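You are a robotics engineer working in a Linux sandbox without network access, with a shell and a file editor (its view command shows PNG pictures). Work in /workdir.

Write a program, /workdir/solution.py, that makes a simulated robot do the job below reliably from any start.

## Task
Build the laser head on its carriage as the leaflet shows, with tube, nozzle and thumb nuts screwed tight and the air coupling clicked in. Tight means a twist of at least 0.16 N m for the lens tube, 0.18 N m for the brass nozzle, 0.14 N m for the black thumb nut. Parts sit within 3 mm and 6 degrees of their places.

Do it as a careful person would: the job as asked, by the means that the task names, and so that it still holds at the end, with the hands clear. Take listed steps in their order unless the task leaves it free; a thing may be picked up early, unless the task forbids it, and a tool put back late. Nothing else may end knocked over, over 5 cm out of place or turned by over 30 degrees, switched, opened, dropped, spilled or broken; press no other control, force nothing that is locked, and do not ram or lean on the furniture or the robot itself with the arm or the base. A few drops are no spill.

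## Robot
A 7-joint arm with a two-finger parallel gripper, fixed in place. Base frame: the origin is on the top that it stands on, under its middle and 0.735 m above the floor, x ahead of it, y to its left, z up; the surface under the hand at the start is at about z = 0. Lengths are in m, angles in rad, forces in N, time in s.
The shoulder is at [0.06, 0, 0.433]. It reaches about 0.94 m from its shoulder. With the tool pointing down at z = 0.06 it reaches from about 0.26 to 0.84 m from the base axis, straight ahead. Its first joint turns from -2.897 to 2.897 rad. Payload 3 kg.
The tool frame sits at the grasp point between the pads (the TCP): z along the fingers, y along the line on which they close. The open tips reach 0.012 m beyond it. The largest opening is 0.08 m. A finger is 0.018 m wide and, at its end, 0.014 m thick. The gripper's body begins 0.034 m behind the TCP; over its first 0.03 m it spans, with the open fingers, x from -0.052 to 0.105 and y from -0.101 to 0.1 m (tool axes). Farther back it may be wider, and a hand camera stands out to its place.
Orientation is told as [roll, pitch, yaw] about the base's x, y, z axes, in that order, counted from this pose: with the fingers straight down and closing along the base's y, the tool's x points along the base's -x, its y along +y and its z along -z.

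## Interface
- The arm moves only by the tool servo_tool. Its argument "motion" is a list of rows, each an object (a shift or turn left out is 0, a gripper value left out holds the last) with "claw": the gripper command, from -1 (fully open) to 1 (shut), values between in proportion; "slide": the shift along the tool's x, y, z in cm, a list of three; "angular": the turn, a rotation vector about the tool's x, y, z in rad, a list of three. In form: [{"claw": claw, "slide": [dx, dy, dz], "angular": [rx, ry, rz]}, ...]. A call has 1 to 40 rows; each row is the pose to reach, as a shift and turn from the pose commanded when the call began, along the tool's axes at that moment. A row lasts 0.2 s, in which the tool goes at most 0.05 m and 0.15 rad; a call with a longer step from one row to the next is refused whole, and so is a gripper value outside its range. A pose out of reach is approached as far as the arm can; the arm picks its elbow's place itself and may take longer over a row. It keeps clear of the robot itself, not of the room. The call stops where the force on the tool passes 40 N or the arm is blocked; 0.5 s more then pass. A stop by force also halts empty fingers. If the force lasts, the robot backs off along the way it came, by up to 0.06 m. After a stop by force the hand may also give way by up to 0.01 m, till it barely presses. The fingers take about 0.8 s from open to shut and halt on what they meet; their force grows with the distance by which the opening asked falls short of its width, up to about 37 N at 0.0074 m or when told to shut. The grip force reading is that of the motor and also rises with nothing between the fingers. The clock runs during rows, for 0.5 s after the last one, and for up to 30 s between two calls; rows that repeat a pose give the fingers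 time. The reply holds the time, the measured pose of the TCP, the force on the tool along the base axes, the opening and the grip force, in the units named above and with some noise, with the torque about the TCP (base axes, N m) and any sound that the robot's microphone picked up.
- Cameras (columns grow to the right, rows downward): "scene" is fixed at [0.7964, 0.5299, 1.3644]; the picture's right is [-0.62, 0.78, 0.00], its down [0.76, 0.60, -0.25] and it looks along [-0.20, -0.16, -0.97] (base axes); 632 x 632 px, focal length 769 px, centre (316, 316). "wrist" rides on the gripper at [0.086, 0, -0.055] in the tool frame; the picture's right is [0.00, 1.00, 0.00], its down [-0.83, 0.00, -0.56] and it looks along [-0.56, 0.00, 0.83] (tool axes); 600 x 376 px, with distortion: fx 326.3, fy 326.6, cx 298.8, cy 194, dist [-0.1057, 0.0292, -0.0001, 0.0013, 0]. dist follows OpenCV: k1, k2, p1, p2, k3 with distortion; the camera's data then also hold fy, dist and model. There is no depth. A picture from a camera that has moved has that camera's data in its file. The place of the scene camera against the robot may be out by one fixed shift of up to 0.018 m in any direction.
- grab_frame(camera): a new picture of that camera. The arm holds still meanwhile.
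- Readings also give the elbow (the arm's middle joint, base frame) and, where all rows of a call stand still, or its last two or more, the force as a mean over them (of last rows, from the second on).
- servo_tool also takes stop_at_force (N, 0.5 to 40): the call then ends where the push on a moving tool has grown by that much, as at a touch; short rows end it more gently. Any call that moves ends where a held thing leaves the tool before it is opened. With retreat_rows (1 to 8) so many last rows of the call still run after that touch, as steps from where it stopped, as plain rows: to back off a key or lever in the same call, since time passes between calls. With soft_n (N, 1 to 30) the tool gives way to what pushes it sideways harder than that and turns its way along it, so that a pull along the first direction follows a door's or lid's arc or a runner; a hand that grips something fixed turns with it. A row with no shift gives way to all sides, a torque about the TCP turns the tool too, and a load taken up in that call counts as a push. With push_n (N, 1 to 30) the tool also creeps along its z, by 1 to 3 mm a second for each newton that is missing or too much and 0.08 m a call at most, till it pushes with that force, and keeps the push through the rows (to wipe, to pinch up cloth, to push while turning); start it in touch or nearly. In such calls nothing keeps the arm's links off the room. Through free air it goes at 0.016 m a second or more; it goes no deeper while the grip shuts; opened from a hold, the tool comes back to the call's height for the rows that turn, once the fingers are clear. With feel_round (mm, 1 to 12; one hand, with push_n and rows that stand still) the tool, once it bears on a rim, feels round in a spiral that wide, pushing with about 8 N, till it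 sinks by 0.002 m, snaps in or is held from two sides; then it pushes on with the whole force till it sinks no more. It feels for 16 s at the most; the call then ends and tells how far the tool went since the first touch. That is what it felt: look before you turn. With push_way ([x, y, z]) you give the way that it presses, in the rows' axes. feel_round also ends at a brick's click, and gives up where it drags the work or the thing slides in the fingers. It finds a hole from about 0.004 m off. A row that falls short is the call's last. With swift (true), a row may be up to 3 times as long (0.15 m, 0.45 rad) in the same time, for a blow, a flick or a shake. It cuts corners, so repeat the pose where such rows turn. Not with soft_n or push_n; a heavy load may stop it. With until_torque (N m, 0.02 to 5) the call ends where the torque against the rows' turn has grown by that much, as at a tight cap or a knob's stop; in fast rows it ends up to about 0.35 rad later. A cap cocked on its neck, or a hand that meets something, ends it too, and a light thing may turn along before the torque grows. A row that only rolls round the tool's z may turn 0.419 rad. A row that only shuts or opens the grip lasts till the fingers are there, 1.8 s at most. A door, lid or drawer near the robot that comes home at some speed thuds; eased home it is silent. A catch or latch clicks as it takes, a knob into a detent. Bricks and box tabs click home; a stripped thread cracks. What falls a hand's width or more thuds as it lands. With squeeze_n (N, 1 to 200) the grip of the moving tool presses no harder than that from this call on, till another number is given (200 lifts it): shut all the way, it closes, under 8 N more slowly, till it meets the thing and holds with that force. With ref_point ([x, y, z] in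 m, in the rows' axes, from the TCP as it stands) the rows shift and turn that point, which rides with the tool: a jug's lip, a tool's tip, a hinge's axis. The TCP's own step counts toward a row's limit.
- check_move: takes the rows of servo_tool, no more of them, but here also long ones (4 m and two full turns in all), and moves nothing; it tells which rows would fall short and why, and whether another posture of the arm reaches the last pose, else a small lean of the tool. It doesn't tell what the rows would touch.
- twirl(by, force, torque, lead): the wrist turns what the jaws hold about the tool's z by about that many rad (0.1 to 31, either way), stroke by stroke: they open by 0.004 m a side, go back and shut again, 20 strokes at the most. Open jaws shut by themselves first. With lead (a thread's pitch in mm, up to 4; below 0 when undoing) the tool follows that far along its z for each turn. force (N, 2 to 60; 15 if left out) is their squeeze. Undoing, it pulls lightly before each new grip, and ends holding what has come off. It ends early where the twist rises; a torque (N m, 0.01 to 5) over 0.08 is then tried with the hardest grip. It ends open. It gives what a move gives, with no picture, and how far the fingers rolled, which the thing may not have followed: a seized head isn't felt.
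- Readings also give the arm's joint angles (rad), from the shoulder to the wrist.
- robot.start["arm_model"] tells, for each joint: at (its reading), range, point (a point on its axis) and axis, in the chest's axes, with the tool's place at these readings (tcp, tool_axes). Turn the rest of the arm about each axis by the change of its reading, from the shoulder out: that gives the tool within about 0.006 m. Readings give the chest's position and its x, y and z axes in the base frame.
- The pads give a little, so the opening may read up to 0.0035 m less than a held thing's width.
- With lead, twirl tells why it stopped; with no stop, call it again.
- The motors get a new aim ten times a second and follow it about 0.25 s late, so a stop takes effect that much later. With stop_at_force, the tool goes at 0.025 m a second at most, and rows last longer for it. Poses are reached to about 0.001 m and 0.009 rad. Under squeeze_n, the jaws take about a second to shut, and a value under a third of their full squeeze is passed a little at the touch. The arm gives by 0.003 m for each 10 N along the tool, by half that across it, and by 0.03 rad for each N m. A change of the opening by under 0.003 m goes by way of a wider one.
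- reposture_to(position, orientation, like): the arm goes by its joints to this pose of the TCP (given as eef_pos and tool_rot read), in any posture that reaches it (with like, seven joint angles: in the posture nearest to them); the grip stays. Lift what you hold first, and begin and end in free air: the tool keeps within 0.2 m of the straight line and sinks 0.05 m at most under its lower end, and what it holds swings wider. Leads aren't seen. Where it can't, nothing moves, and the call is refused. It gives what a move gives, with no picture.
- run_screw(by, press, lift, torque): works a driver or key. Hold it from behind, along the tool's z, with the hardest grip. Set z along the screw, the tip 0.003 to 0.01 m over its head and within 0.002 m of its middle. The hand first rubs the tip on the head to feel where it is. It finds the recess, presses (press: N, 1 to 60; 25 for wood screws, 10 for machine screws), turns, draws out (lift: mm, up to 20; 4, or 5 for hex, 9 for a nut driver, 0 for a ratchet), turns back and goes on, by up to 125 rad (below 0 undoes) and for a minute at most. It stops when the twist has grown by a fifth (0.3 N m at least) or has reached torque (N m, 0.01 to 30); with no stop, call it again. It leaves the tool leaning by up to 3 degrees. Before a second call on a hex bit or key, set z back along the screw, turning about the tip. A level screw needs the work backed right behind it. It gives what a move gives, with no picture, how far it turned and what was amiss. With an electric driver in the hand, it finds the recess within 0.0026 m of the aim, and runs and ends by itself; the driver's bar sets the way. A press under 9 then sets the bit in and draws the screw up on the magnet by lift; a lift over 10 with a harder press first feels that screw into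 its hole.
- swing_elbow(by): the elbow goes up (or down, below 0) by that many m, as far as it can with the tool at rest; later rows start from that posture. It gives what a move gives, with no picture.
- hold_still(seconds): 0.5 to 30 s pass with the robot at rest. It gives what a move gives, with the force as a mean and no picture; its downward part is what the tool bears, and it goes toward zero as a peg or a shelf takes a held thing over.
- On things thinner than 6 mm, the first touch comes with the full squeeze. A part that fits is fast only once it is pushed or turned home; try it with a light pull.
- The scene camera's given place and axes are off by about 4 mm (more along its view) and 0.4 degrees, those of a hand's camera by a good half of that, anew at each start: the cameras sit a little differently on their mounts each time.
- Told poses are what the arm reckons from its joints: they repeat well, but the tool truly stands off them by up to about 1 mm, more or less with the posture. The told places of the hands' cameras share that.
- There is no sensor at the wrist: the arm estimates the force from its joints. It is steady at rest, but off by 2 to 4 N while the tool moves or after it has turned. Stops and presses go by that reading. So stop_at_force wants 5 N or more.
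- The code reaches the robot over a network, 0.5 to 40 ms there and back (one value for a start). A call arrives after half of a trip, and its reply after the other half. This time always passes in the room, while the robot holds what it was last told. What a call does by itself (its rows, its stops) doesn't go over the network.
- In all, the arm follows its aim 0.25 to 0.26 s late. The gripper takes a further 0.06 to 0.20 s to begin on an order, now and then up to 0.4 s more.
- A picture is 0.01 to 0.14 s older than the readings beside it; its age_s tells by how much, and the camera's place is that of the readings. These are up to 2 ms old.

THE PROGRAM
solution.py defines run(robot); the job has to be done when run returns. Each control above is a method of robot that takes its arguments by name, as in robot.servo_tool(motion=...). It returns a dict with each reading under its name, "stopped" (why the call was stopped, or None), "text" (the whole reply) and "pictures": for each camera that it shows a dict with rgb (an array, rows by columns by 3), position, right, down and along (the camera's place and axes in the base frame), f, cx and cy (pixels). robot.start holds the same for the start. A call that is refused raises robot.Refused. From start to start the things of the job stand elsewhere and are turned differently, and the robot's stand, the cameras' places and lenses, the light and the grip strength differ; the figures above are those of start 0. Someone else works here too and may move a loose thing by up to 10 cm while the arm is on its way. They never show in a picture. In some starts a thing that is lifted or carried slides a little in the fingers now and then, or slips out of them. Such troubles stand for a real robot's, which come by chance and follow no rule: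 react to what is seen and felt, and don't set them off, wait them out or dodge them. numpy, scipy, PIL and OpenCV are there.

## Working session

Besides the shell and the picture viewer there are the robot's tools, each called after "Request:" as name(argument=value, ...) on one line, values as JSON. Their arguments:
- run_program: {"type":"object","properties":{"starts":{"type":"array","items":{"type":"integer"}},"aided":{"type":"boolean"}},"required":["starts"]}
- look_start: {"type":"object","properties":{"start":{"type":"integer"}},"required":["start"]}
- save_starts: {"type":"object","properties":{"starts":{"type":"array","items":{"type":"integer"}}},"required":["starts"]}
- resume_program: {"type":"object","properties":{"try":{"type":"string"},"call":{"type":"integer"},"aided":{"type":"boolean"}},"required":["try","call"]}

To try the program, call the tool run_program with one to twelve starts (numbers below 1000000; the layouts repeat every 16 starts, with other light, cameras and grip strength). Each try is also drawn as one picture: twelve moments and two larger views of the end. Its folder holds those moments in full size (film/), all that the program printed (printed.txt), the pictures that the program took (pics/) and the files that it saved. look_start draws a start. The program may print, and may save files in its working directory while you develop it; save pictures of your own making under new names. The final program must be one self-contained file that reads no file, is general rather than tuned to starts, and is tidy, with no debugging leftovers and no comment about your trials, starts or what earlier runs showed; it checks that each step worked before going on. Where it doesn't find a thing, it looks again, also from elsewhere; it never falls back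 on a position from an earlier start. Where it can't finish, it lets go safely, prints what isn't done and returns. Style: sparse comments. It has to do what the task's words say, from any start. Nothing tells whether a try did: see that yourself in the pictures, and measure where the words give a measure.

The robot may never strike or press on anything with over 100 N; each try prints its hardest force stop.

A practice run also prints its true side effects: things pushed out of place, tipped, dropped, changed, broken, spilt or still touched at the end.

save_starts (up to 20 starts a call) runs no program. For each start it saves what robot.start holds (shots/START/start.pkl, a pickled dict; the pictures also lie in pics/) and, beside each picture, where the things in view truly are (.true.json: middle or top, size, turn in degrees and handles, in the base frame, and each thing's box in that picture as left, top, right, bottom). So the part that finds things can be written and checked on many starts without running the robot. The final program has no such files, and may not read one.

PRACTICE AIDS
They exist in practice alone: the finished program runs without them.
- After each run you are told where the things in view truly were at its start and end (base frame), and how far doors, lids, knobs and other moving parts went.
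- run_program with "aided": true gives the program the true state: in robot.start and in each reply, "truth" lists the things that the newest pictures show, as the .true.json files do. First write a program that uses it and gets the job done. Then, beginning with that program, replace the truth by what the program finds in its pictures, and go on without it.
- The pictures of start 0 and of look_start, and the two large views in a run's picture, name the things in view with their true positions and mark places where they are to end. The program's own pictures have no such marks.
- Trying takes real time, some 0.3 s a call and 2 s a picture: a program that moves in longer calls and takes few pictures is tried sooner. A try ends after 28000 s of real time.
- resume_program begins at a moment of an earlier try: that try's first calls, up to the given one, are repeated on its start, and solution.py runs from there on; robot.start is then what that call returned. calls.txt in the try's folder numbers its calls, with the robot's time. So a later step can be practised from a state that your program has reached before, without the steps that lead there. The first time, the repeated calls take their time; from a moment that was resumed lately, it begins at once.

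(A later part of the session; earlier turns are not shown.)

```bash
cd /workdir; cat src/80_hand.py
```

```text
# ---------------------------------------------------------------- picking up and putting down

# For each kind: the TCP's height over the foot of an upright part, and the stretch of it that the pads can hold.
GRIPS = {"spacer": (13.7, 0, 10), "wheel": (13.7, 3, 8.5), "nut": (14.5, 4, 13), "pointer": (32, 0, 34),
         "coupling": (27, 10.5, 24), "slide": (33, 0, 36), "tube": (30, 4, 28), "lens": (19, 0, 15),
         "ring": (13.7, 0, 8.5), "nozzle": (14.5, 0, 15)}
SQUEEZE, STAND_OFF, LEAST_ROOM, WIDEST = 30, 0.055, 0.002, 0.08
# The tool's tilts at picking up and at putting down that tip a part over by about a quarter turn.
TIPPINGS = [(0.9, -0.62), (0.85, -0.54), (0.78, -0.46)]
# `then` is the tilt at which to put the part down if it cannot go to its place as it is.
Grip = namedtuple("Grip", "pose width opening then")


class Dropped(Trouble):
    """The part is no longer in the fingers."""


def headroom(tilt):
    """How high the TCP has to be for the hand to clear a level surface."""
    return max(hang(FINGER, tilt) + 0.0015, hang(HAND_BODY, tilt) + 0.004)


def hang(points, tilt):
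    """How far under the TCP these points of the tool's frame reach."""
    return -(points @ Pose(np.zeros(3), 0, tilt).axes[2]).min()


def squeezed(part, way):
    """The part's width between fingers that close about this way, and the direction in which they then bear on it."""
    shares = way @ part.axes
    if part.kind == "slide" or abs(shares[2]) > 0.7:
        k = np.abs(shares).argmax()
        return (0.012, 0.030, part.shape.height)[k], np.sign(shares[k]) * part.axes[:, k]
    return 2 * part.shape.radius, unit(way - shares[2] * part.axes[:, 2])


def hull_points(part):
    if part.kind == "slide":
        points = box_points((-0.006, -0.015, 0), (0.006, 0.015, part.shape.height), 0.008)
    else:
        points = np.vstack([circle((0, 0, z * MM), r * MM, 12)[0]
                            for z0, z1, r0, r1, _ in part.shape.bands for z, r in ((z0, r0), (z1, r1))])
    return part.foot + points @ part.axes.T


def resting(part):
    """The part as it comes to rest on the bench when it is let go."""
    axis = part.axes[:, 2]
    rest = "upright" if axis[2] > 0.7 else "inverted" if axis[2] < -0.7 else "lying"
    lying = unit(heading(bearing(axis)) - np.tan(part.shape.dip) * UP)
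    axes = turn_onto(axis, {"upright": UP, "inverted": -UP, "lying": lying}[rest]) @ part.axes
    part = part.moved(part.middle, axes, rest)
    return part.moved(part.middle - hull_points(part)[:, 2].min() * UP, axes)


def facing(part):
    """The bearing of a lying part or of the slide's arrow; None if the part can be gripped from any side."""
    if part.rest == "lying":
        return bearing(part.axes[:, 2])
    return bearing(part.axes[:, 0]) if part.kind == "slide" else None


def grip_yaws(part, step):
    if facing(part) is None:
        return np.radians(np.arange(0, 360, step))
    return facing(part) + np.radians(np.arange(0, 360, 180 if part.rest == "lying" else 90))


def pad_hold(part, tcp, axes):
    """How long a stretch of the part lies between the pads."""
    line = part.foot + np.outer(np.arange(*GRIPS[part.kind][1:], 0.5) * MM, part.axes[:, 2])
    x, _, z = ((line - tcp) @ axes).T
    return 0.5 * MM * np.sum((np.abs(x) < 0.0085) & (z < TIP - 0.0005) & (z > -0.006))


def pad_place(part, yaw, tilt, then):
    """Where the pads hold much of the part and the hand clears the bench, now and at the later tilt; or None."""
    hull, axes = hull_points(part), Pose(part.middle, yaw, tilt).axes
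    lowest, needed, best = at_height(part.middle, hull[:, 2].min() + headroom(tilt)), headroom(then), (0, None)
    for along, rise in np.mgrid[-0.02:0.0201:0.001, 0:0.0161:0.002].reshape(2, -1).T:
        tcp = lowest + along * heading(yaw) + rise * UP
        held, fall = pad_hold(part, tcp, axes), max(0, needed - hang((hull - tcp) @ axes, then))
        if held > 0.0045 and fall < 0.005:
            best = max(best, (min(held, 0.014) - fall - 0.02 * abs(along) + 0.002, (along, tcp[2])), key=lambda b: b[0])
    return best[1]


def grip_choices(part):
    """Sets of gripping poses, each with its `then`: first those that bring the part nearer to upright."""
    def poses(tilt, then, about=0.0):
        yaws = about + grip_yaws(part, 12)[:1 if part.rest == "lying" and tilt != then else None]
        if part.rest == "upright":
            return [Pose(part.foot + max(GRIPS[part.kind][0] * MM, headroom(tilt)) * UP, yaw, tilt) for yaw in yaws]
        places = [pad_place(part, yaw, tilt, then) for yaw in yaws[:4]]
        return [Pose(at_height(part.middle, place[1]) + place[0] * heading(yaw), yaw, tilt)
                for yaw, place in zip(yaws, cycle(places)) if place]

    if part.rest != "upright":
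        for tilts in TIPPINGS:
            for tilt, then in (tilts, tilts[::-1]) if part.rest == "inverted" else (tilts,):
                if found := poses(tilt, then):
                    yield found, then
            if part.rest == "lying" and found:
                break
    by_its_ends = part.rest == "lying" and part.shape.dip < 0.3
    for tilts in ((0.0,), (0.2, -0.2, 0.35, -0.35, 0.5, -0.5, 0.62, -0.62, 0.72, 0.82)):
        for about in (0.0, np.pi / 2)[:1 + by_its_ends]:
            if found := [pose for tilt in tilts for pose in poses(tilt, tilt, about)]:
                yield found, None


class Hand(Cell):
    """Handles the parts. `held` is the one in the fingers, in the tool's frame."""

    def __init__(self, robot):
        super().__init__(robot)
        self.held, self.held_opening, self.failed = None, 0.0, []

    def locate(self, kind):
        """The part of this kind that is surest on the map; the bench is searched if there is none."""
        def known():
            parts = [part for part in self.parts if part.kind == kind]
            return max(parts, key=lambda part: min(part.votes, 0.6) - 0.2 * apart(part.middle, near), default=None)

        near = self.arm.tcp * (1, 1, 0)
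        for distance in (0.22, 0.3, 0.16):
            views = self.sweep(near, distance, [])
            while not known() and (view := next(views, None)):
                self.note(view)
            if known():
                return known()
            self.fallen = True
        raise Trouble(f"no {kind} was found")

    def best_grip(self, part, poses, then):
        """Of the poses, the one that is in reach, clear of other things, and shows the part on the way in."""
        arm, best = self.arm, (-np.inf, None)
        poses = [pose for pose in poses if self.failures(pose, 0.25) < 2]
        poses = poses and list(compress(poses, self.room(poses, 0, part, NO_LOAD) > LEAST_ROOM))
        if not poses:
            return None
        ready = [pose.back(STAND_OFF) for pose in poses]
        good = self.reachable(ready, poses) & (self.room(ready, 0.05, part, NO_LOAD) > LEAST_ROOM)
        seen = self.in_sight(carried(ready, CAMERA_AT[None])[:, 0], part.middle, part)
        for pose, in_view in zip(compress(poses, good), seen[good]):
            width, _ = squeezed(part, pose.axes[:, 1])
            span = width + 2 * abs((part.middle - pose.p) @ pose.axes[:, 1])
            way_in = [pose.back(d) for d in (0, 0.012, 0.025, 0.04)]
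            cost = arm.effort(pose) + self.later_strain(part, pose) + self.failures(pose, 0.6)
            cost += 8 * width + 2 * abs(pose.tilt)
            for opening in (min(span + 0.012, WIDEST), span + 0.006):
                room = min(self.room(way_in, opening, part, NO_LOAD).min(),
                           self.room([pose], (width + span) / 2, part, NO_LOAD)[0])
                merit = 200 * min(room, 0.008) + 60 * (opening - span) + 2 * in_view - cost
                if room > LEAST_ROOM and merit > best[0]:
                    best = (merit, Grip(pose, width, opening, pose.tilt if then is None else then))
        return best[1]

    def failures(self, pose, angle):
        """How often a grip within that angle of this one has failed."""
        return sum(apart(pose.p, other.p) < 0.01 and abs(wrap(pose.yaw - other.yaw)) < angle
                   and abs(pose.tilt - other.tilt) < 0.4 * angle for other in self.failed)

    def later_strain(self, part, pose):
        """What this grip asks of the wrist at the part's place, where the slide goes in only one way round."""
        if part.kind != "slide" or part.rest != "upright":
            return 0.0
        yaw = pose.yaw + self.ground.yaw - bearing(part.axes[:, 0])
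        return 2 * self.arm.kin.strain(Pose(self.ground.spot(SLOT, 0), yaw))

    def corner_grips(self, part, aside):
        """Poses for a part in a tight corner, by a random search.

        They may hold it near the pads' edge, or stand to one side so that the closing fingers draw it out.
        """
        random, yaws, floor = np.random.default_rng(0), grip_yaws(part, 1), hull_points(part)[:, 2].min()
        aside *= WIDEST / 2 - part.shape.radius - 0.003
        opening = 2 * (part.shape.radius + aside) + 0.006

        def pose(about, lean, along, rise, side):
            yaw, tilt = yaws[int(about * len(yaws)) % len(yaws)], -0.62 + 1.47 * np.clip(lean, 0, 1)
            offset = turn_z(yaw) @ (0.03 * (along - 0.5), np.copysign(aside, side - 0.5), 0)
            z = floor + headroom(tilt) + max(rise - 0.4, 0) * part.shape.height
            return Pose(at_height(part.middle, z) + offset, yaw, tilt if abs(tilt) > 0.08 else 0.0)

        def merits(tries):
            poses = [pose(*one) for one in tries]
            ready = [pose.back(STAND_OFF) for pose in poses]
            room = np.minimum(*(self.room(some, opening, part, NO_LOAD) for some in (poses, ready)))
            held = np.array([pad_hold(part, pose.p, pose.axes) for pose in poses])
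            merit = np.minimum(room, 0.0045) + 0.3 * np.minimum(held, 0.008) + 3 * np.minimum(held - 0.0035, 0)
            return merit - 0.003 * np.abs(tries[:, 1:3] - (0.42, 0.5)).sum(1) - 0.03 * ~self.reachable(ready)

        tries = random.random((800, 5))
        scores = merits(tries)
        for count, spread in ((40, 0.1), (40, 0.06), (30, 0.04), (20, 0.03), (15, 0.02), (10, 0.01), (10, 0.01)):
            steps = spread * random.normal(size=(count, 300 // count, 5)) * (0.3, 1, 2, 3, 0)
            steps[:, 0] = 0
            near = tries[np.argsort(-scores)[:count], None] + steps
            scores = merits(near.reshape(-1, 5)).reshape(count, -1)
            tries, scores = near[np.arange(count), scores.argmax(1)], scores.max(1)
        return [one for one in (pose(*one) for one in tries) if pad_hold(part, one.p, one.axes) > 0.003]

    def choose_grip(self, part):
        corners = ((self.corner_grips(part, aside), None) for aside in (0, 1))
        grips = (self.best_grip(part, *choice) for choice in chain(grip_choices(part), corners))
        return next(filter(None, grips), None)

    def adjusted(self, grip, old, new):
        """The grip as it follows the part to where that was seen anew, or None if it no longer does there."""
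        by = 0.0 if facing(old) is None else wrap(facing(new) - facing(old))
        pose = Pose(new.middle + turn_z(by) @ (grip.pose.p - old.middle), grip.pose.yaw + by, grip.pose.tilt)
        return self.best_grip(new, [pose], grip.then) if abs(by) < 0.3 else None

    def approach(self, part):
        """Brings the open hand before the part; returns the grip that is planned, or None if there is none."""
        for _ in range(15):
            grip = self.choose_grip(part)
            if not grip:
                break
            try:
                self.travel(grip.pose.back(STAND_OFF), grip.opening)
                return grip
            except Trouble:
                self.failed += 2 * [grip.pose]
        return None

    def pick(self, kind):
        """Closes the fingers on a part of this kind; returns the grip, and whether a last look from near showed it."""
        arm, eyes = self.arm, []
        for _ in range(10):
            part = self.locate(kind)
            planned = self.approach(part)
            if not planned:
                part.votes -= 0.3
                view = len(eyes) < 2 and self.look_at(part.middle, 0.16, part, eyes)
                if not view:
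                    break
                eyes.append(view.eye)
                self.note(view)
                continue
            view = arm.look()
            found = self.note(view)
            there = [other for other in found if other.trust > 0.65 and apart(other.middle, part.middle) < 0.012]
            seen = [other for other in there if (other.kind, other.rest) == (kind, part.rest)]
            covered = not there and self.in_sight(view.eye, part.outline(view.eye), part).mean() < 0.85
            if seen:
                part, grip = seen[0], self.adjusted(planned, part, seen[0])
            elif covered and part.trust > 0.8:
                grip = planned
            else:
                self.failed.append(planned.pose)
                part.votes, grip = part.votes - 0.3, None
            if not grip:
                continue
            if abs(grip.opening - planned.opening) > 0.001:
                arm.jaws(grip.opening)
            if arm.move(grip.pose.back(0.04), 0.01) and self.close_on(part, grip.pose, grip.width):
                return grip, bool(seen)
            self.failed.append(grip.pose)
            part.votes -= 0.0 if seen else 0.6
            arm.jaws(grip.opening)
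            arm.move(grip.pose.back(STAND_OFF))
        raise Trouble(f"the {kind} could not be picked up")

    def close_on(self, part, pose, width):
        """Goes in to the pose and grips; True if the fingers are then on something of that width."""
        arm = self.arm
        if arm.feel(pose, 8, 0.005):
            return False
        arm.jaws(0, squeeze_n=SQUEEZE)
        if not -0.006 < arm.opening - width < 0.0015:
            return False
        self.take(part)
        return True

    def take(self, part):
        """Notes how the part sits in the fingers, which have squared it to the pads."""
        arm, closing = self.arm, self.arm.axes[:, 1]
        axes = turn_onto(squeezed(part, closing)[1], closing) @ part.axes
        self.hold(part.moved((part.middle - arm.tcp) @ arm.axes * (1, 0, 1), arm.axes.T @ axes))
        self.held_opening = arm.opening
        self.forget(part)

    def hold(self, part):
        self.held, self.load = part, hull_points(part) if part else NO_LOAD

    def held_at(self, pose):
        return self.held.moved(pose.p + pose.axes @ self.held.middle, pose.axes @ self.held.axes)

    def held_now(self):
        return self.held_at(Frame(self.arm.tcp, self.arm.axes))

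    def check_fingers(self):
        arm = self.arm
        if arm.opening < self.held_opening - 0.005 or arm.state["grasp_force"] < 3:
            kind, self.fallen = self.held.kind, True
            self.hold(None)
            raise Dropped(f"the {kind} left the fingers")

    def carry(self, goal):
        try:
            self.travel(goal)
        finally:
            self.check_fingers()

    @property
    def upright_tilt(self):
        """The tool's tilt at which the held part stands upright."""
        axis = self.held.axes[:, 2]
        tilt = float(np.arctan2(axis[0], -axis[2]))
        return tilt if abs(tilt) > 0.03 else 0.0

    def holding_at(self, foot, yaw):
        """The tool's pose that has the held part upright with its foot at that place."""
        pose = Pose(foot, yaw, self.upright_tilt)
        return pose.shifted(-pose.axes @ self.held.foot)

    def measure_hold(self):
        """How far the part lies along the pads from where it is thought to be, and how well it shows."""
        view, part, axes = self.arm.look(), self.held_now(), self.arm.axes
        before = part.middle
        part.fit([view], [(*0.002 * axes[:, 0], 0, 0, 0), (*0.0005 * axes[:, 1], 0, 0, 0)], (6, 4, 3, 2, 2))
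        return (part.middle - before) @ axes, part.share

    def free_place(self, tilt):
        """A near pose for putting the held part on bare bench, where it can then be gripped in the best way."""
        arm, height = self.arm, max(hang(self.load, tilt), headroom(tilt))
        x, y = np.meshgrid(np.arange(-0.45, 0.46, 0.03), np.arange(-0.39, 0.1, 0.03))
        spots = self.ground.origin + np.c_[x.ravel(), y.ravel(), 0 * x.ravel()] @ self.ground.frame.T
        reach = np.linalg.norm((spots - arm.kin.shoulder)[:, :2], axis=1)
        bare = self.bench.at(spots[:, None] + circle((0, 0, 0), 0.05, 8)[0]).min(1) > 0.6
        clear = gap(spots[:, None] + 0.01 * UP, self.solids())
        good = bare & (reach > 0.34) & (reach < 0.72) & (clear > 0.04)
        cost = np.linalg.norm(spots - arm.tcp, axis=1) - 4 * np.minimum(clear, 0.08)
        opening = self.held_opening + 0.016
        for spot in spots[good][np.argsort(cost[good])][:25]:
            poses = [Pose(spot + height * UP, arm.pose.yaw + by, tilt) for by in np.radians(np.arange(0, 360, 20))]
            poses.sort(key=arm.effort)
            above = [pose.shifted(OVER_PARTS * UP) for pose in poses]
            behind = [pose.back(STAND_OFF) for pose in poses]
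            fits = self.reachable(poses, above, behind, slack=0.12)
            fits &= self.room(poses, opening) > min(0.02, height + 0.0035 - headroom(tilt))
            fits &= self.room(behind, opening) > 0.015
            for pose in list(compress(poses, fits))[::2]:
                part = resting(self.held_at(pose))
                if self.best_grip(part, *next(grip_choices(part))):
                    return pose
        raise Trouble("there is no free place on the bench")

    def put_down(self, tilt):
        """Sets the held part on the bench with the tool at that tilt, and draws back."""
        arm, goal = self.arm, self.free_place(tilt)
        self.carry(goal.shifted(0.015 * UP))
        arm.feel(goal.at(at_height(goal.p, max(goal.p[2] - 0.002, headroom(tilt)))))
        part = resting(self.held_now())
        part.votes, part.grain, self.fallen = 0.5, 0.002, True
        self.let_go(0.014)
        arm.move(arm.pose.back(STAND_OFF))
        self.sightings.append(part)

    def put_aside(self):
        self.put_down(np.clip(self.upright_tilt, -0.62, 0.9))

    def let_go(self, play):
        self.arm.jaws(self.held_opening + play)
        self.hold(None)

    def fetch(self, kind):
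        """Ends holding a part of this kind upright, from straight above."""
        for _ in range(8):
            grip, seen = self.pick(kind)
            if seen and self.held.axes[2, 2] < -np.cos(0.03) and abs(self.held.foot[0]) < 0.002:
                return
            self.put_down(grip.then)
        raise Trouble(f"the {kind} could not be gripped from above")
```

```bash
cd /workdir; cat src/90_job.py; cat src/45_find.py
```

```text
# ---------------------------------------------------------------- the job

# Heights of the part's foot: `entry` where it meets its place, `start` where a push or a turn has to take over,
# `seat` where it ends. `torque` is the twist that makes a thread tight;
# at the opening `span` the fingertips meet the part's top.
Step = namedtuple("Step", "name kind xy entry start seat torque span")
SIDES = (("left", STUDS[0]), ("right", STUDS[1]))
STEPS = [Step(f"{side} spacer", "spacer", xy, 0.066, 0.034, 0.034, 0, 0.0115) for side, xy in SIDES]
STEPS += [Step(f"{side} wheel", "wheel", xy, 0.066, 0.044, 0.044, 0, 0.014) for side, xy in SIDES]
STEPS += [Step(f"{side} thumb nut", "nut", xy, 0.066, 0.062, 0.0555, 0.14, 0.014) for side, xy in SIDES]
STEPS += [Step("air coupling", "coupling", AIR_HOLE, 0.060, 0.056, 0.050, 0, 0.002),
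          Step("pointer", "pointer", POINTER_HOLE, 0.060, 0.042, 0.042, 0, 0.002),
          Step("mirror slide", "slide", SLOT, 0.060, 0.042, 0.042, 0, 0.002),
          Step("lens tube", "tube", BOSS, 0.068, 0.064, 0.060, 0.16, 0.012),
          Step("lens", "lens", BOSS, 0.096, 0.090, 0.090, 0, 0.004),
          Step("seal ring", "ring", BOSS, 0.105, 0.096, 0.096, 0, 0.02),
          Step("nozzle", "nozzle", BOSS, 0.105, 0.0935, 0.0895, 0.18, 0.001)]
PITCH = 1.0


class Job(Hand):
    """Fits the parts. `centre` is where the hand has felt the place of the present one to be."""

    def __init__(self, robot):
        super().__init__(robot)
        self.centre, self.felt_errors = None, [0.0006]

    def part_at(self, step, foot):
        return Part(step.kind, at_height(self.centre, foot + SHAPES[step.kind].height / 2), self.ground.frame)

    def roomiest(self, poses, opening):
        room = np.minimum(self.room(poses, opening, load=NO_LOAD), 0.008)
        effort = np.array([self.arm.effort(pose) for pose in poses])
        return poses[np.argmax(200 * room - effort - 10 * ~self.reachable(poses, slack=0.15))]

    def insert(self, step):
        """Lowers the held part into its place as far as it goes without a push or a turn."""
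        arm, ground = self.arm, self.ground
        yaws = ground.yaw + np.radians(np.arange(0, 360, 10))
        if step.kind == "slide":
            yaws = [ground.yaw - bearing(TOOL_DOWN @ self.held.axes[:, 0])]
        elif step.torque:
            # With the wrist wound back, the first stroke catches the thread before the fingers let go.
            yaws = arm.kin.azimuth(ground.spot(step.xy, 0)) + arm.kin.middle + np.radians(np.arange(90, 131, 10))
        poses = [self.holding_at(ground.spot(step.xy, step.start), yaw) for yaw in yaws]
        yaw = self.roomiest(poses, self.held_opening + 0.008).yaw

        def at(z):
            return self.holding_at(ground.spot(step.xy, z), yaw)

        self.centre = ground.spot(step.xy, 0)
        self.carry(at(step.entry + 0.016))
        shift, share = self.measure_hold()
        if share > 0.35 and np.abs(shift).max() < 0.002:
            self.hold(self.held.moved(self.held.middle + shift, self.held.axes))
        arm.feel(at(step.entry + 0.005), 5, 0.004) or arm.feel(at(step.start - 0.003))
        for _ in range(3):
            self.check_fingers()
            self.centre = arm.tcp + arm.axes @ (self.held.foot * (1, 0, 1))
            if self.centre[2] < step.start + 0.0013:
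                return
            captive = "held from two sides" in arm.press(6, 4, feel_round=4)
            if self.held_now().foot[2] > self.centre[2] - 0.0015:
                break
        self.check_fingers()
        if not captive:
            arm.move(arm.pose.shifted((step.entry + 0.016 - step.start) * UP), 0.01)
            raise Trouble(f"the {step.name} did not go in")

    def screw(self, step):
        """Turns the part down its thread; True if it came tight."""
        arm, margins = self.arm, [1.8, 1.6, 1.4]
        self.hold(None)
        for squeeze in [15] + 7 * [28]:
            before = arm.tcp[2]
            text = self.twirl(step, 1, force=squeeze, torque=margins[0] * step.torque)
            lost = "hold nothing" in text or arm.opening < self.held_opening - 0.004
            if arm.opening < self.held_opening + 0.004:
                self.let_go(0.008)
            if "rose to the torque" in text:
                return not lost
            if before - arm.tcp[2] < 0.0005:
                margins.pop(0)
            if lost or not margins:
                break
            arm.move(Pose(at_height(self.centre, arm.tcp[2]), arm.pose.yaw))
        return False

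    def twirl(self, step, sense, **options):
        text = self.arm.call("twirl", by=31 * sense, lead=PITCH * sense, **options)["text"]
        self.arm.resync()
        return text

    def click(self, step):
        """Pushes the coupling home; True if it went all the way and then stands a light pull."""
        arm = self.arm
        for force in (15, 22, 22):
            snapped = "snap" in arm.press(force, 10)
            home = arm.pose
            fast = arm.feel(home.shifted(0.008 * UP), 6, 0.001) and arm.tcp[2] < home.p[2] + 0.004
            if fast and (snapped or self.held_now().foot[2] < step.seat + 0.0012):
                return True
            arm.move(self.holding_at(self.ground.spot(step.xy, self.held_now().foot[2]), home.yaw))
        return False

    def fasten(self, step):
        """Makes the inserted part fast if it has to be, and lets go; True if that worked."""
        if step.torque:
            return self.screw(step)
        fast = step.kind != "coupling" or self.click(step)
        self.let_go(0.008)
        return fast

    def feel_foot(self, step):
        """The height of the foot of what stands in the place, by a light touch on its top; None if nothing does."""
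        arm, height = self.arm, SHAPES[step.kind].height + TIP

        def at(z):
            return arm.pose.at(at_height(self.centre, z + height))

        arm.move(arm.pose.at(at_height(arm.tcp, max(at(step.entry + 0.004).p[2], arm.tcp[2]))), 0.015)
        arm.jaws(step.span)
        arm.move(at(step.entry + 0.004), 0.005)
        touched = arm.feel(at(step.seat + 0.005), 5, 0.004) or arm.feel(at(step.seat - 0.004))
        foot = arm.tcp[2] - height
        arm.move(at(step.entry + 0.008), 0.015)
        return foot if touched else None

    def take_back(self, step, foot):
        """Takes a part that does not sit right out of its place again; False if the fingers do not find it there."""
        arm, part = self.arm, self.part_at(step, foot)
        pose = self.roomiest(next(grip_choices(part))[0], 2 * part.shape.radius + 0.008)
        width, _ = squeezed(part, pose.axes[:, 1])
        above = pose.shifted((step.entry - foot + part.shape.height + 0.004) * UP)
        self.travel(above, width + 0.008)
        if not self.close_on(part, pose, width):
            self.centre = arm.tcp
            arm.jaws(width + 0.008)
            arm.move(above, 0.01)
            return False
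        for _ in range(7 if step.torque else 3):
            if not arm.feel(arm.pose.at(above.p), 8):
                self.check_fingers()
                return True
            if step.torque:
                self.twirl(step, -1, force=40)
                arm.jaws(0, squeeze_n=SQUEEZE)
        self.let_go(0.008)
        raise Trouble(f"the {step.name} is stuck")

    def sits_right(self, step, fast):
        """Checks the part by touch, again if need be, as a touch may push it home; if it fails it is taken back."""
        for last_touch in (False, True, True):
            foot = self.feel_foot(step)
            if foot is None:
                break
            if fast and abs(foot - step.seat - np.median(self.felt_errors)) < 0.0019:
                self.felt_errors.append(foot - step.seat)
                return True
            if last_touch and self.take_back(step, foot):
                break
        return False

    def install(self, step):
        """Fits one part, and tries again from wherever a failure has left it."""
        self.centre, self.fallen, self.failed = self.ground.spot(step.xy, 0), False, []
        placed, fast, trouble = False, step.start == step.seat, None
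        for _ in range(9):
            try:
                if placed:
                    if self.sits_right(step, fast):
                        self.ground.fitted.append(self.part_at(step, step.seat))
                        return
                    placed, self.fallen, trouble = False, True, Trouble(f"the {step.name} does not sit right")
                if self.held:
                    self.put_aside()
                self.fetch(step.kind)
                self.insert(step)
                placed, fast = True, self.fasten(step)
            except Dropped as dropped:
                placed, trouble = apart(self.arm.tcp, self.centre) < 0.015, dropped
            except Trouble as other:
                trouble = other
        raise trouble

    def withdraw(self):
        """Leaves the hand empty and well above the work."""
        arm = self.arm
        if self.held:
            with suppress(Trouble):
                self.put_aside()
        if self.held:
            arm.feel(arm.pose.at(at_height(arm.tcp, headroom(arm.pose.tilt))), 5, 0.004)
            self.let_go(0.008)
        arm.feel(arm.pose.at(at_height(arm.tcp, max(arm.tcp[2], 0.24))), 10, 0.005)


def run(robot):
    job, left = Job(robot), list(STEPS)
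    try:
        job.survey([step.kind for step in STEPS])
        while left:
            job.install(left[0])
            left.pop(0)
    except Exception as trouble:
        print(f"Stopped: {trouble}. Not fitted: {', '.join(step.name for step in left)}.")
    with suppress(Trouble):
        job.withdraw()


class Part:
    """A part at some place; `axes` are those of its shape, `middle` lies half way up it.

    Of a sighting, `likeness` and `share` tell how well colours and edges agree, `ends` how clearly its two ends
    were told apart, `grain` the size of a pixel, and `votes` how well all views back it.
    """

    def __init__(self, kind, middle, axes, rest="upright"):
        self.kind, self.shape, self.middle, self.axes, self.rest = kind, SHAPES[kind], middle, axes, rest
        self.likeness = self.share = self.votes = self.ends = 0.0
        self.grain = 1.0

    @property
    def foot(self):
        return self.middle - self.axes[:, 2] * self.shape.height / 2

    def moved(self, middle, axes, rest=None):
        part = Part(self.kind, middle, axes, rest or self.rest)
        part.ends = self.ends
        return part

    def solid(self):
        if self.kind == "slide":
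            return Box(self.foot, self.axes, (-0.006, -0.015, 0), (0.006, 0.015, self.shape.height))
        return Cylinder(self.foot, self.shape.radius, self.shape.height, self.axes[:, 2])

    def fit(self, views, freedoms, reaches, hidden=None):
        """Moves the part onto its edges; each freedom is a likely shift and turn about its middle."""
        middle, axes, freedoms = self.middle, self.axes, np.array(freedoms, float)

        def place(x, view):
            change = x @ freedoms
            self.middle, self.axes = middle + change[:3], turn(change[3:]) @ axes
            return self.foot, self.axes

        def outline(x, view):
            foot, frame = place(x, view)
            points, tangents = self.shape.outline((view.eye - foot) @ frame)
            shown = ~hidden(foot + points @ frame.T, view.eye) if hidden else slice(None)
            return points[shown], tangents[shown]

        _, shares = fit_edges(views, outline, place, np.zeros(len(freedoms)), np.ones(len(freedoms)), reaches)
        self.share = float(np.mean([share * min(1, self.shown(view, hidden) / 0.8)
                                    for share, view in zip(shares, views)]))
        return self

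    def outline(self, eye, scale=1.0):
        points = self.foot + self.shape.outline((eye - self.foot) @ self.axes)[0] @ self.axes.T
        return self.middle + scale * (points - self.middle)

    def shown(self, view, hidden=None):
        """How much of its outline the view can show."""
        points = self.outline(view.eye)
        return float(np.mean(view.shows(view.project(points)) & (~hidden(points, view.eye) if hidden else True)))

    @property
    def trust(self):
        return self.share + 0.5 * self.likeness - 100 * self.grain

    def follow(self, earlier):
        """Takes over what an earlier sighting of the same thing knew."""
        self.votes = earlier.votes = min(earlier.votes + max(self.votes, 0), 1.5)
        if self.axes[:, 2] @ earlier.axes[:, 2] < 0 and self.ends < earlier.ends + 0.01:
            self.axes = turn_z(np.pi) @ self.axes
        self.ends = max(self.ends, earlier.ends)

    def settle(self, views, reaches, hidden=None):
        """Fits the part as it rests on a level surface."""
        freedoms = [(0.004, 0, 0, 0, 0, 0), (0, 0.004, 0, 0, 0, 0)]
        if self.kind == "slide" or self.rest == "lying":
            freedoms.append((0, 0, 0, 0, 0, 0.2))
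        if self.kind != "slide" and self.rest == "lying":
            freedoms.append((0, 0, 0, *0.03 * unit(np.cross(UP, self.axes[:, 2]))))
        return self.fit(views, freedoms, reaches, hidden)


def resting_poses(kind):
    """The ways in which a part can rest: a name, its axes, the height of its middle, and the yaws that differ."""
    shape, quarter = SHAPES[kind], np.pi / 2
    around = np.radians(np.arange(0, 360, 20))
    standing = around if kind == "slide" else [0.0]
    poses = [("upright", np.eye(3), shape.height / 2, standing)]
    if not shape.symmetric:
        poses.append(("inverted", turn((0, np.pi, 0)), shape.height / 2, standing))
    if kind == "slide":
        poses += [("lying", turn((0, s * quarter, 0)), 0.006, around) for s in (-1, 1)]
        poses += [("lying", turn((s * quarter, 0, 0)), 0.015, around) for s in (-1, 1)]
    else:
        height = max(r * MM * np.cos(shape.dip) + (z * MM - shape.height / 2) * np.sin(shape.dip)
                     for _, z, _, r, _ in shape.bands)
        poses.append(("lying", turn((0, quarter + shape.dip, 0)), height, around[:9] if shape.symmetric else around))
    return poses


# How much a pixel's look speaks for a material, against its being background.
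#                     green shade  red  blue  brass white grey  dark  teal
SPEAKS_FOR = np.array([[0.5, 0.3, -0.5, -0.5, -0.5, -0.3, -0.2, -0.6, 0.1],
                       [-2.0, -2.0, 2.0, -2.0, -0.7, -1.0, -1.5, -1.0, -2.0],
                       [-2.0, -1.2, -2.0, 2.0, -2.0, -0.8, -0.8, -0.5, 0.2],
                       [-2.0, -1.0, -0.3, -2.0, 2.0, -0.5, -0.8, -0.8, -2.0],
                       [-2.0, -2.0, -2.0, -2.0, -1.5, 1.6, 0.6, -2.0, -2.0],
                       [-2.0, -0.6, -2.0, -1.5, -1.2, -1.0, 0.2, 1.8, -1.0],
                       [-0.5, 0.3, -2.0, -1.5, -1.2, 0.8, 1.0, 0.3, -0.5],
                       [-2.0, -1.0, -2.0, 2.0, -2.0, -0.8, -0.6, 0.4, 0.4],
                       [-2.0, -1.0, -2.0, -1.5, -1.2, -0.3, 1.2, 1.6, -1.0]], np.float32)
CUES = [((2,), ("ring", "pointer")), ((3,), ("slide", "coupling")), ((4,), ("pointer", "lens", "nozzle", "slide")),
        ((5,), ("wheel", "spacer")), ((6, 7), ("nut", "tube", "spacer", "coupling", "wheel"))]


def ramp(value, low, high):
    return np.clip((value - low) / (high - low), 0, 1)


def looks(view):
    """Sorts the pixels, softly, into the looks of SPEAKS_FOR."""
    red, blue, light = np.moveaxis(tints(view.light) - bench_tint(view), -1, 0)
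    bench = ((np.hypot(red, blue) < 0.3) & (view.clear > 0)).astype(np.float32)
    light = light - cv2.blur(light * bench, (91, 91)) / (cv2.blur(bench, (91, 91)) + 0.01)
    tests = {2: ramp(red + np.minimum(blue, 0), 0.9, 1.5), 3: ramp(blue, 0.75, 1.15) * ramp(blue - red, 0.3, 0.7),
             4: ramp(red - 2 * blue, 0.7, 1.5) * ramp(-blue, 0.05, 0.35), 8: ramp(blue - red, 0.6, 1.0),
             7: ramp(-light, 1.5, 2.5)}
    neutral = ramp(red + 0.5 * blue, 0.25, 0.55)
    tests.update({5: neutral * ramp(light, -0.1, 0.5), 6: neutral, 1: ramp(-light, 0.3, 0.9), 0: 1.0})
    layers, left = np.zeros(red.shape + (9,), np.float32), view.clear.astype(np.float32)
    for index, test in tests.items():
        layers[..., index] = left * test
        left = left - layers[..., index]
    return layers


def sight_axes(slope):
    """Right, up and toward the eye, for an eye that lies along x at this elevation."""
    return np.array([[0, 1, 0], [-np.sin(slope), 0, np.cos(slope)], [np.cos(slope), 0, np.sin(slope)]])


@lru_cache(maxsize=30000)
def template(kind, pose, yaw, slope, distance, cell):
    """Masks of the part's materials, and of its surroundings, as the eye sees them."""
    shape, sight = SHAPES[kind], sight_axes(slope)
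    axes, size = turn_z(yaw) @ resting_poses(kind)[pose][1], np.hypot(shape.radius, shape.height / 2)
    count = int((1.1 * size + 0.003) / cell) + 1
    steps = np.arange(-count, count + 1) * cell
    plane = steps[None, :, None] * sight[0] + steps[:, None, None] * sight[1]
    ways = unit(plane - distance * sight[2]) @ axes
    labels = shape.trace(plane @ axes + shape.height / 2 * UP, ways, -size, size)
    around = ndimage.binary_dilation(labels > 0, np.ones((3, 3)), max(1, round(0.003 / cell))) & (labels == 0)
    masks = [(0, around)] + [(m, labels == m) for m in np.unique(labels) if m]
    return [(m, mask.astype(np.float32)) for m, mask in masks]


def cue_spots(view, layers):
    """Places where some material stands out, with the kinds of part that have it."""
    def grid(low, high, step):
        x, y = np.meshgrid(np.arange(low[0], high[0], step), np.arange(low[1], high[1], step))
        points = np.stack([x, y, np.full_like(x, 0.012)], -1)
        pixels = view.project(points)
        return points, pixels, view.shows(pixels) & (view.pixel_size(points) < 0.0021)

    points, _, known = grid((-0.3, -1.0), (1.1, 1.0), 0.02)
    if not known.any():
        return
    points, pixels, known = grid(points[known].min(0) - 0.03, points[known].max(0) + 0.03, 0.002)
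    for indices, kinds in CUES:
        level = sample(cv2.GaussianBlur(layers[..., indices].sum(-1), (0, 0), 0.8), pixels) * known
        stands_out = np.maximum(*(cv2.GaussianBlur(level, (0, 0), s) - cv2.GaussianBlur(level, (0, 0), 3 * s)
                                  for s in (1.6, 4.0)))
        peaks = (stands_out > 0.13) & (stands_out >= cv2.dilate(stands_out, np.ones((9, 9)))) & known
        for point in points[peaks][np.argsort(-stands_out[peaks])]:
            yield point, kinds


def match_kind(view, support, spot, kind, ground, fallen):
    """This kind of part round the spot: for each way of resting the best match, with its weight of evidence."""
    shape, to_eye = SHAPES[kind], view.eye - spot
    azimuth, distance = bearing(to_eye), np.linalg.norm(to_eye)
    slope = round(np.arcsin(to_eye[2] / distance) / 0.08) * 0.08
    sight = sight_axes(slope) @ turn_z(azimuth).T
    size = np.hypot(shape.radius, shape.height / 2)
    cell = round(max(size / 13, 0.7 * view.pixel_size(spot)) / 0.0002) * 0.0002
    steps = np.arange(-int((2 * size + 0.005) / cell), int((2 * size + 0.005) / cell) + 1) * cell
    plane = spot + steps[None, :, None] * sight[0] + steps[:, None, None] * sight[1]
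    pixels = view.project(plane)
    shown = view.shows(pixels, 0) & ~ground.hidden(plane + 0.012 * sight[2], view.eye)
    windows = [sample(layer, pixels) * shown.astype(np.float32) for layer in support]
    best, tried = {}, []
    for pose, (rest, axes, height, yaws) in enumerate(resting_poses(kind)):
        for yaw in yaws if fallen or rest != "lying" else ():
            masks = template(kind, pose, yaw, slope, 1.3 ** round(np.log(distance) / np.log(1.3)), cell)
            score = sum(cv2.matchTemplate(windows[m], mask, cv2.TM_CCORR) for m, mask in masks)
            _, top, _, (u, v) = cv2.minMaxLoc(score)
            tried.append((top * cell ** 2, turn_z(azimuth + yaw) @ axes[:, 2]))
            if top * cell ** 2 > best.get(rest, (0,))[0]:
                half = len(masks[0][1]) // 2
                middle = ground.land(view.eye, plane[v + half, u + half] - view.eye, height)
                part = Part(kind, middle, turn_z(azimuth + yaw) @ axes, rest)
                part.likeness = top / sum(mask.sum() * SPEAKS_FOR[m].max() for m, mask in masks)
                best[rest] = (top * cell ** 2, part)
    for weight, part in best.values():
        part.ends = 1 - max((other for other, axis in tried if axis @ part.axes[:, 2] < -0.5), default=0) / weight
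    return [match for match in best.values() if match[0] > 0.75 * max(other[0] for other in best.values())]


def odds(part, eye, expected):
    """How likely this way of resting is. From straight above, a thumb nut is taken to rest as it did before."""
    if part.kind == "nut" and unit(eye - part.middle)[2] > 0.9:
        if any((old.kind, old.rest) == (part.kind, part.rest) and collide(part, old) for old in expected):
            return 1.4
    return 1.0 if part.rest == "upright" else 0.88


def found_by_edges(view, ground, expected):
    """The expected parts whose outlines are still there, though glare may have washed out their colours."""
    for old in expected:
        part = old.moved(old.middle, old.axes)
        part.grain, part.likeness = view.pixel_size(part.middle), 0.2
        if part.grain < 0.7 * MM and part.settle([view], (6, 4, 3, 2, 2), ground.hidden).share > 0.6:
            yield part


def find_parts(view, ground, fallen=False, expected=()):
    """The parts that the view shows, each with how well its colours and edges agree."""
    layers = looks(view)
    support = [np.ascontiguousarray(layer) for layer in np.moveaxis(layers @ SPEAKS_FOR.T, -1, 0)]
    expected = [part for part in expected if view.shows(view.project(part.middle))]
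    spots = [(part.middle, [part.kind]) for part in expected]
    spots += [(ground.land(view.eye, spot - view.eye, 0.012), kinds) for spot, kinds in cue_spots(view, layers)]
    matches, tried = [], []
    for spot, kinds in spots:
        if not ground.may_hold(spot, fallen) or ground.hidden(spot + 0.004 * UP, view.eye):
            continue
        for kind in kinds:
            if any(other == kind and apart(spot, place) < 0.6 * SHAPES[kind].radius for other, place in tried):
                continue
            tried.append((kind, spot))
            for weight, part in match_kind(view, support, spot, kind, ground, fallen):
                if part.likeness > 0.2 and ground.may_hold(part.middle, fallen):
                    part.grain = view.pixel_size(part.middle)
                    if part.settle([view], (4, 3, 2, 2) if part.grain < MM else (2, 2), ground.hidden).trust > 0.5:
                        matches.append((weight * part.share * odds(part, view.eye, expected), part))
    matches += [(0, part) for part in found_by_edges(view, ground, expected)]
    parts = []
    for _, part in sorted(matches, key=lambda match: -match[0]):
        if not any(overlap(part, other, view.eye) for other in parts):
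            parts.append(part)
            if part.kind == "pointer" and part.rest != "lying":
                read_dot(part, view)
    return parts


def read_dot(pointer, view):
    """A standing pointer is upright, unless its top shows well and has no red dot."""
    top = pointer.middle + pointer.shape.height / 2 * UP
    pixels = view.project(np.vstack([circle(top, radius * MM, 8)[0] for radius in (1, 2, 3)]))
    red, blue, _ = (sample(tints(view.light), pixels[None])[0] - bench_tint(view)).T
    plain = pointer.grain < MM and view.shows(pixels).all() and np.percentile(red + blue, 70) < 1.1
    pointer.rest, pointer.axes = resting_poses("pointer")[int(plain)][:2]


def overlap(part, other, eye):
    """Whether the part, seen from the eye, is only a piece of the other."""
    line = part.middle + np.outer(np.arange(-0.04, 0.04, 0.002), unit(part.middle - eye))
    return other.solid().distance(line).min() < 0.001 or collide(part, other)


def collide(part, other):
    return other.solid().distance(part.middle) < 0.6 * min(part.shape.radius, part.shape.height / 2)
```

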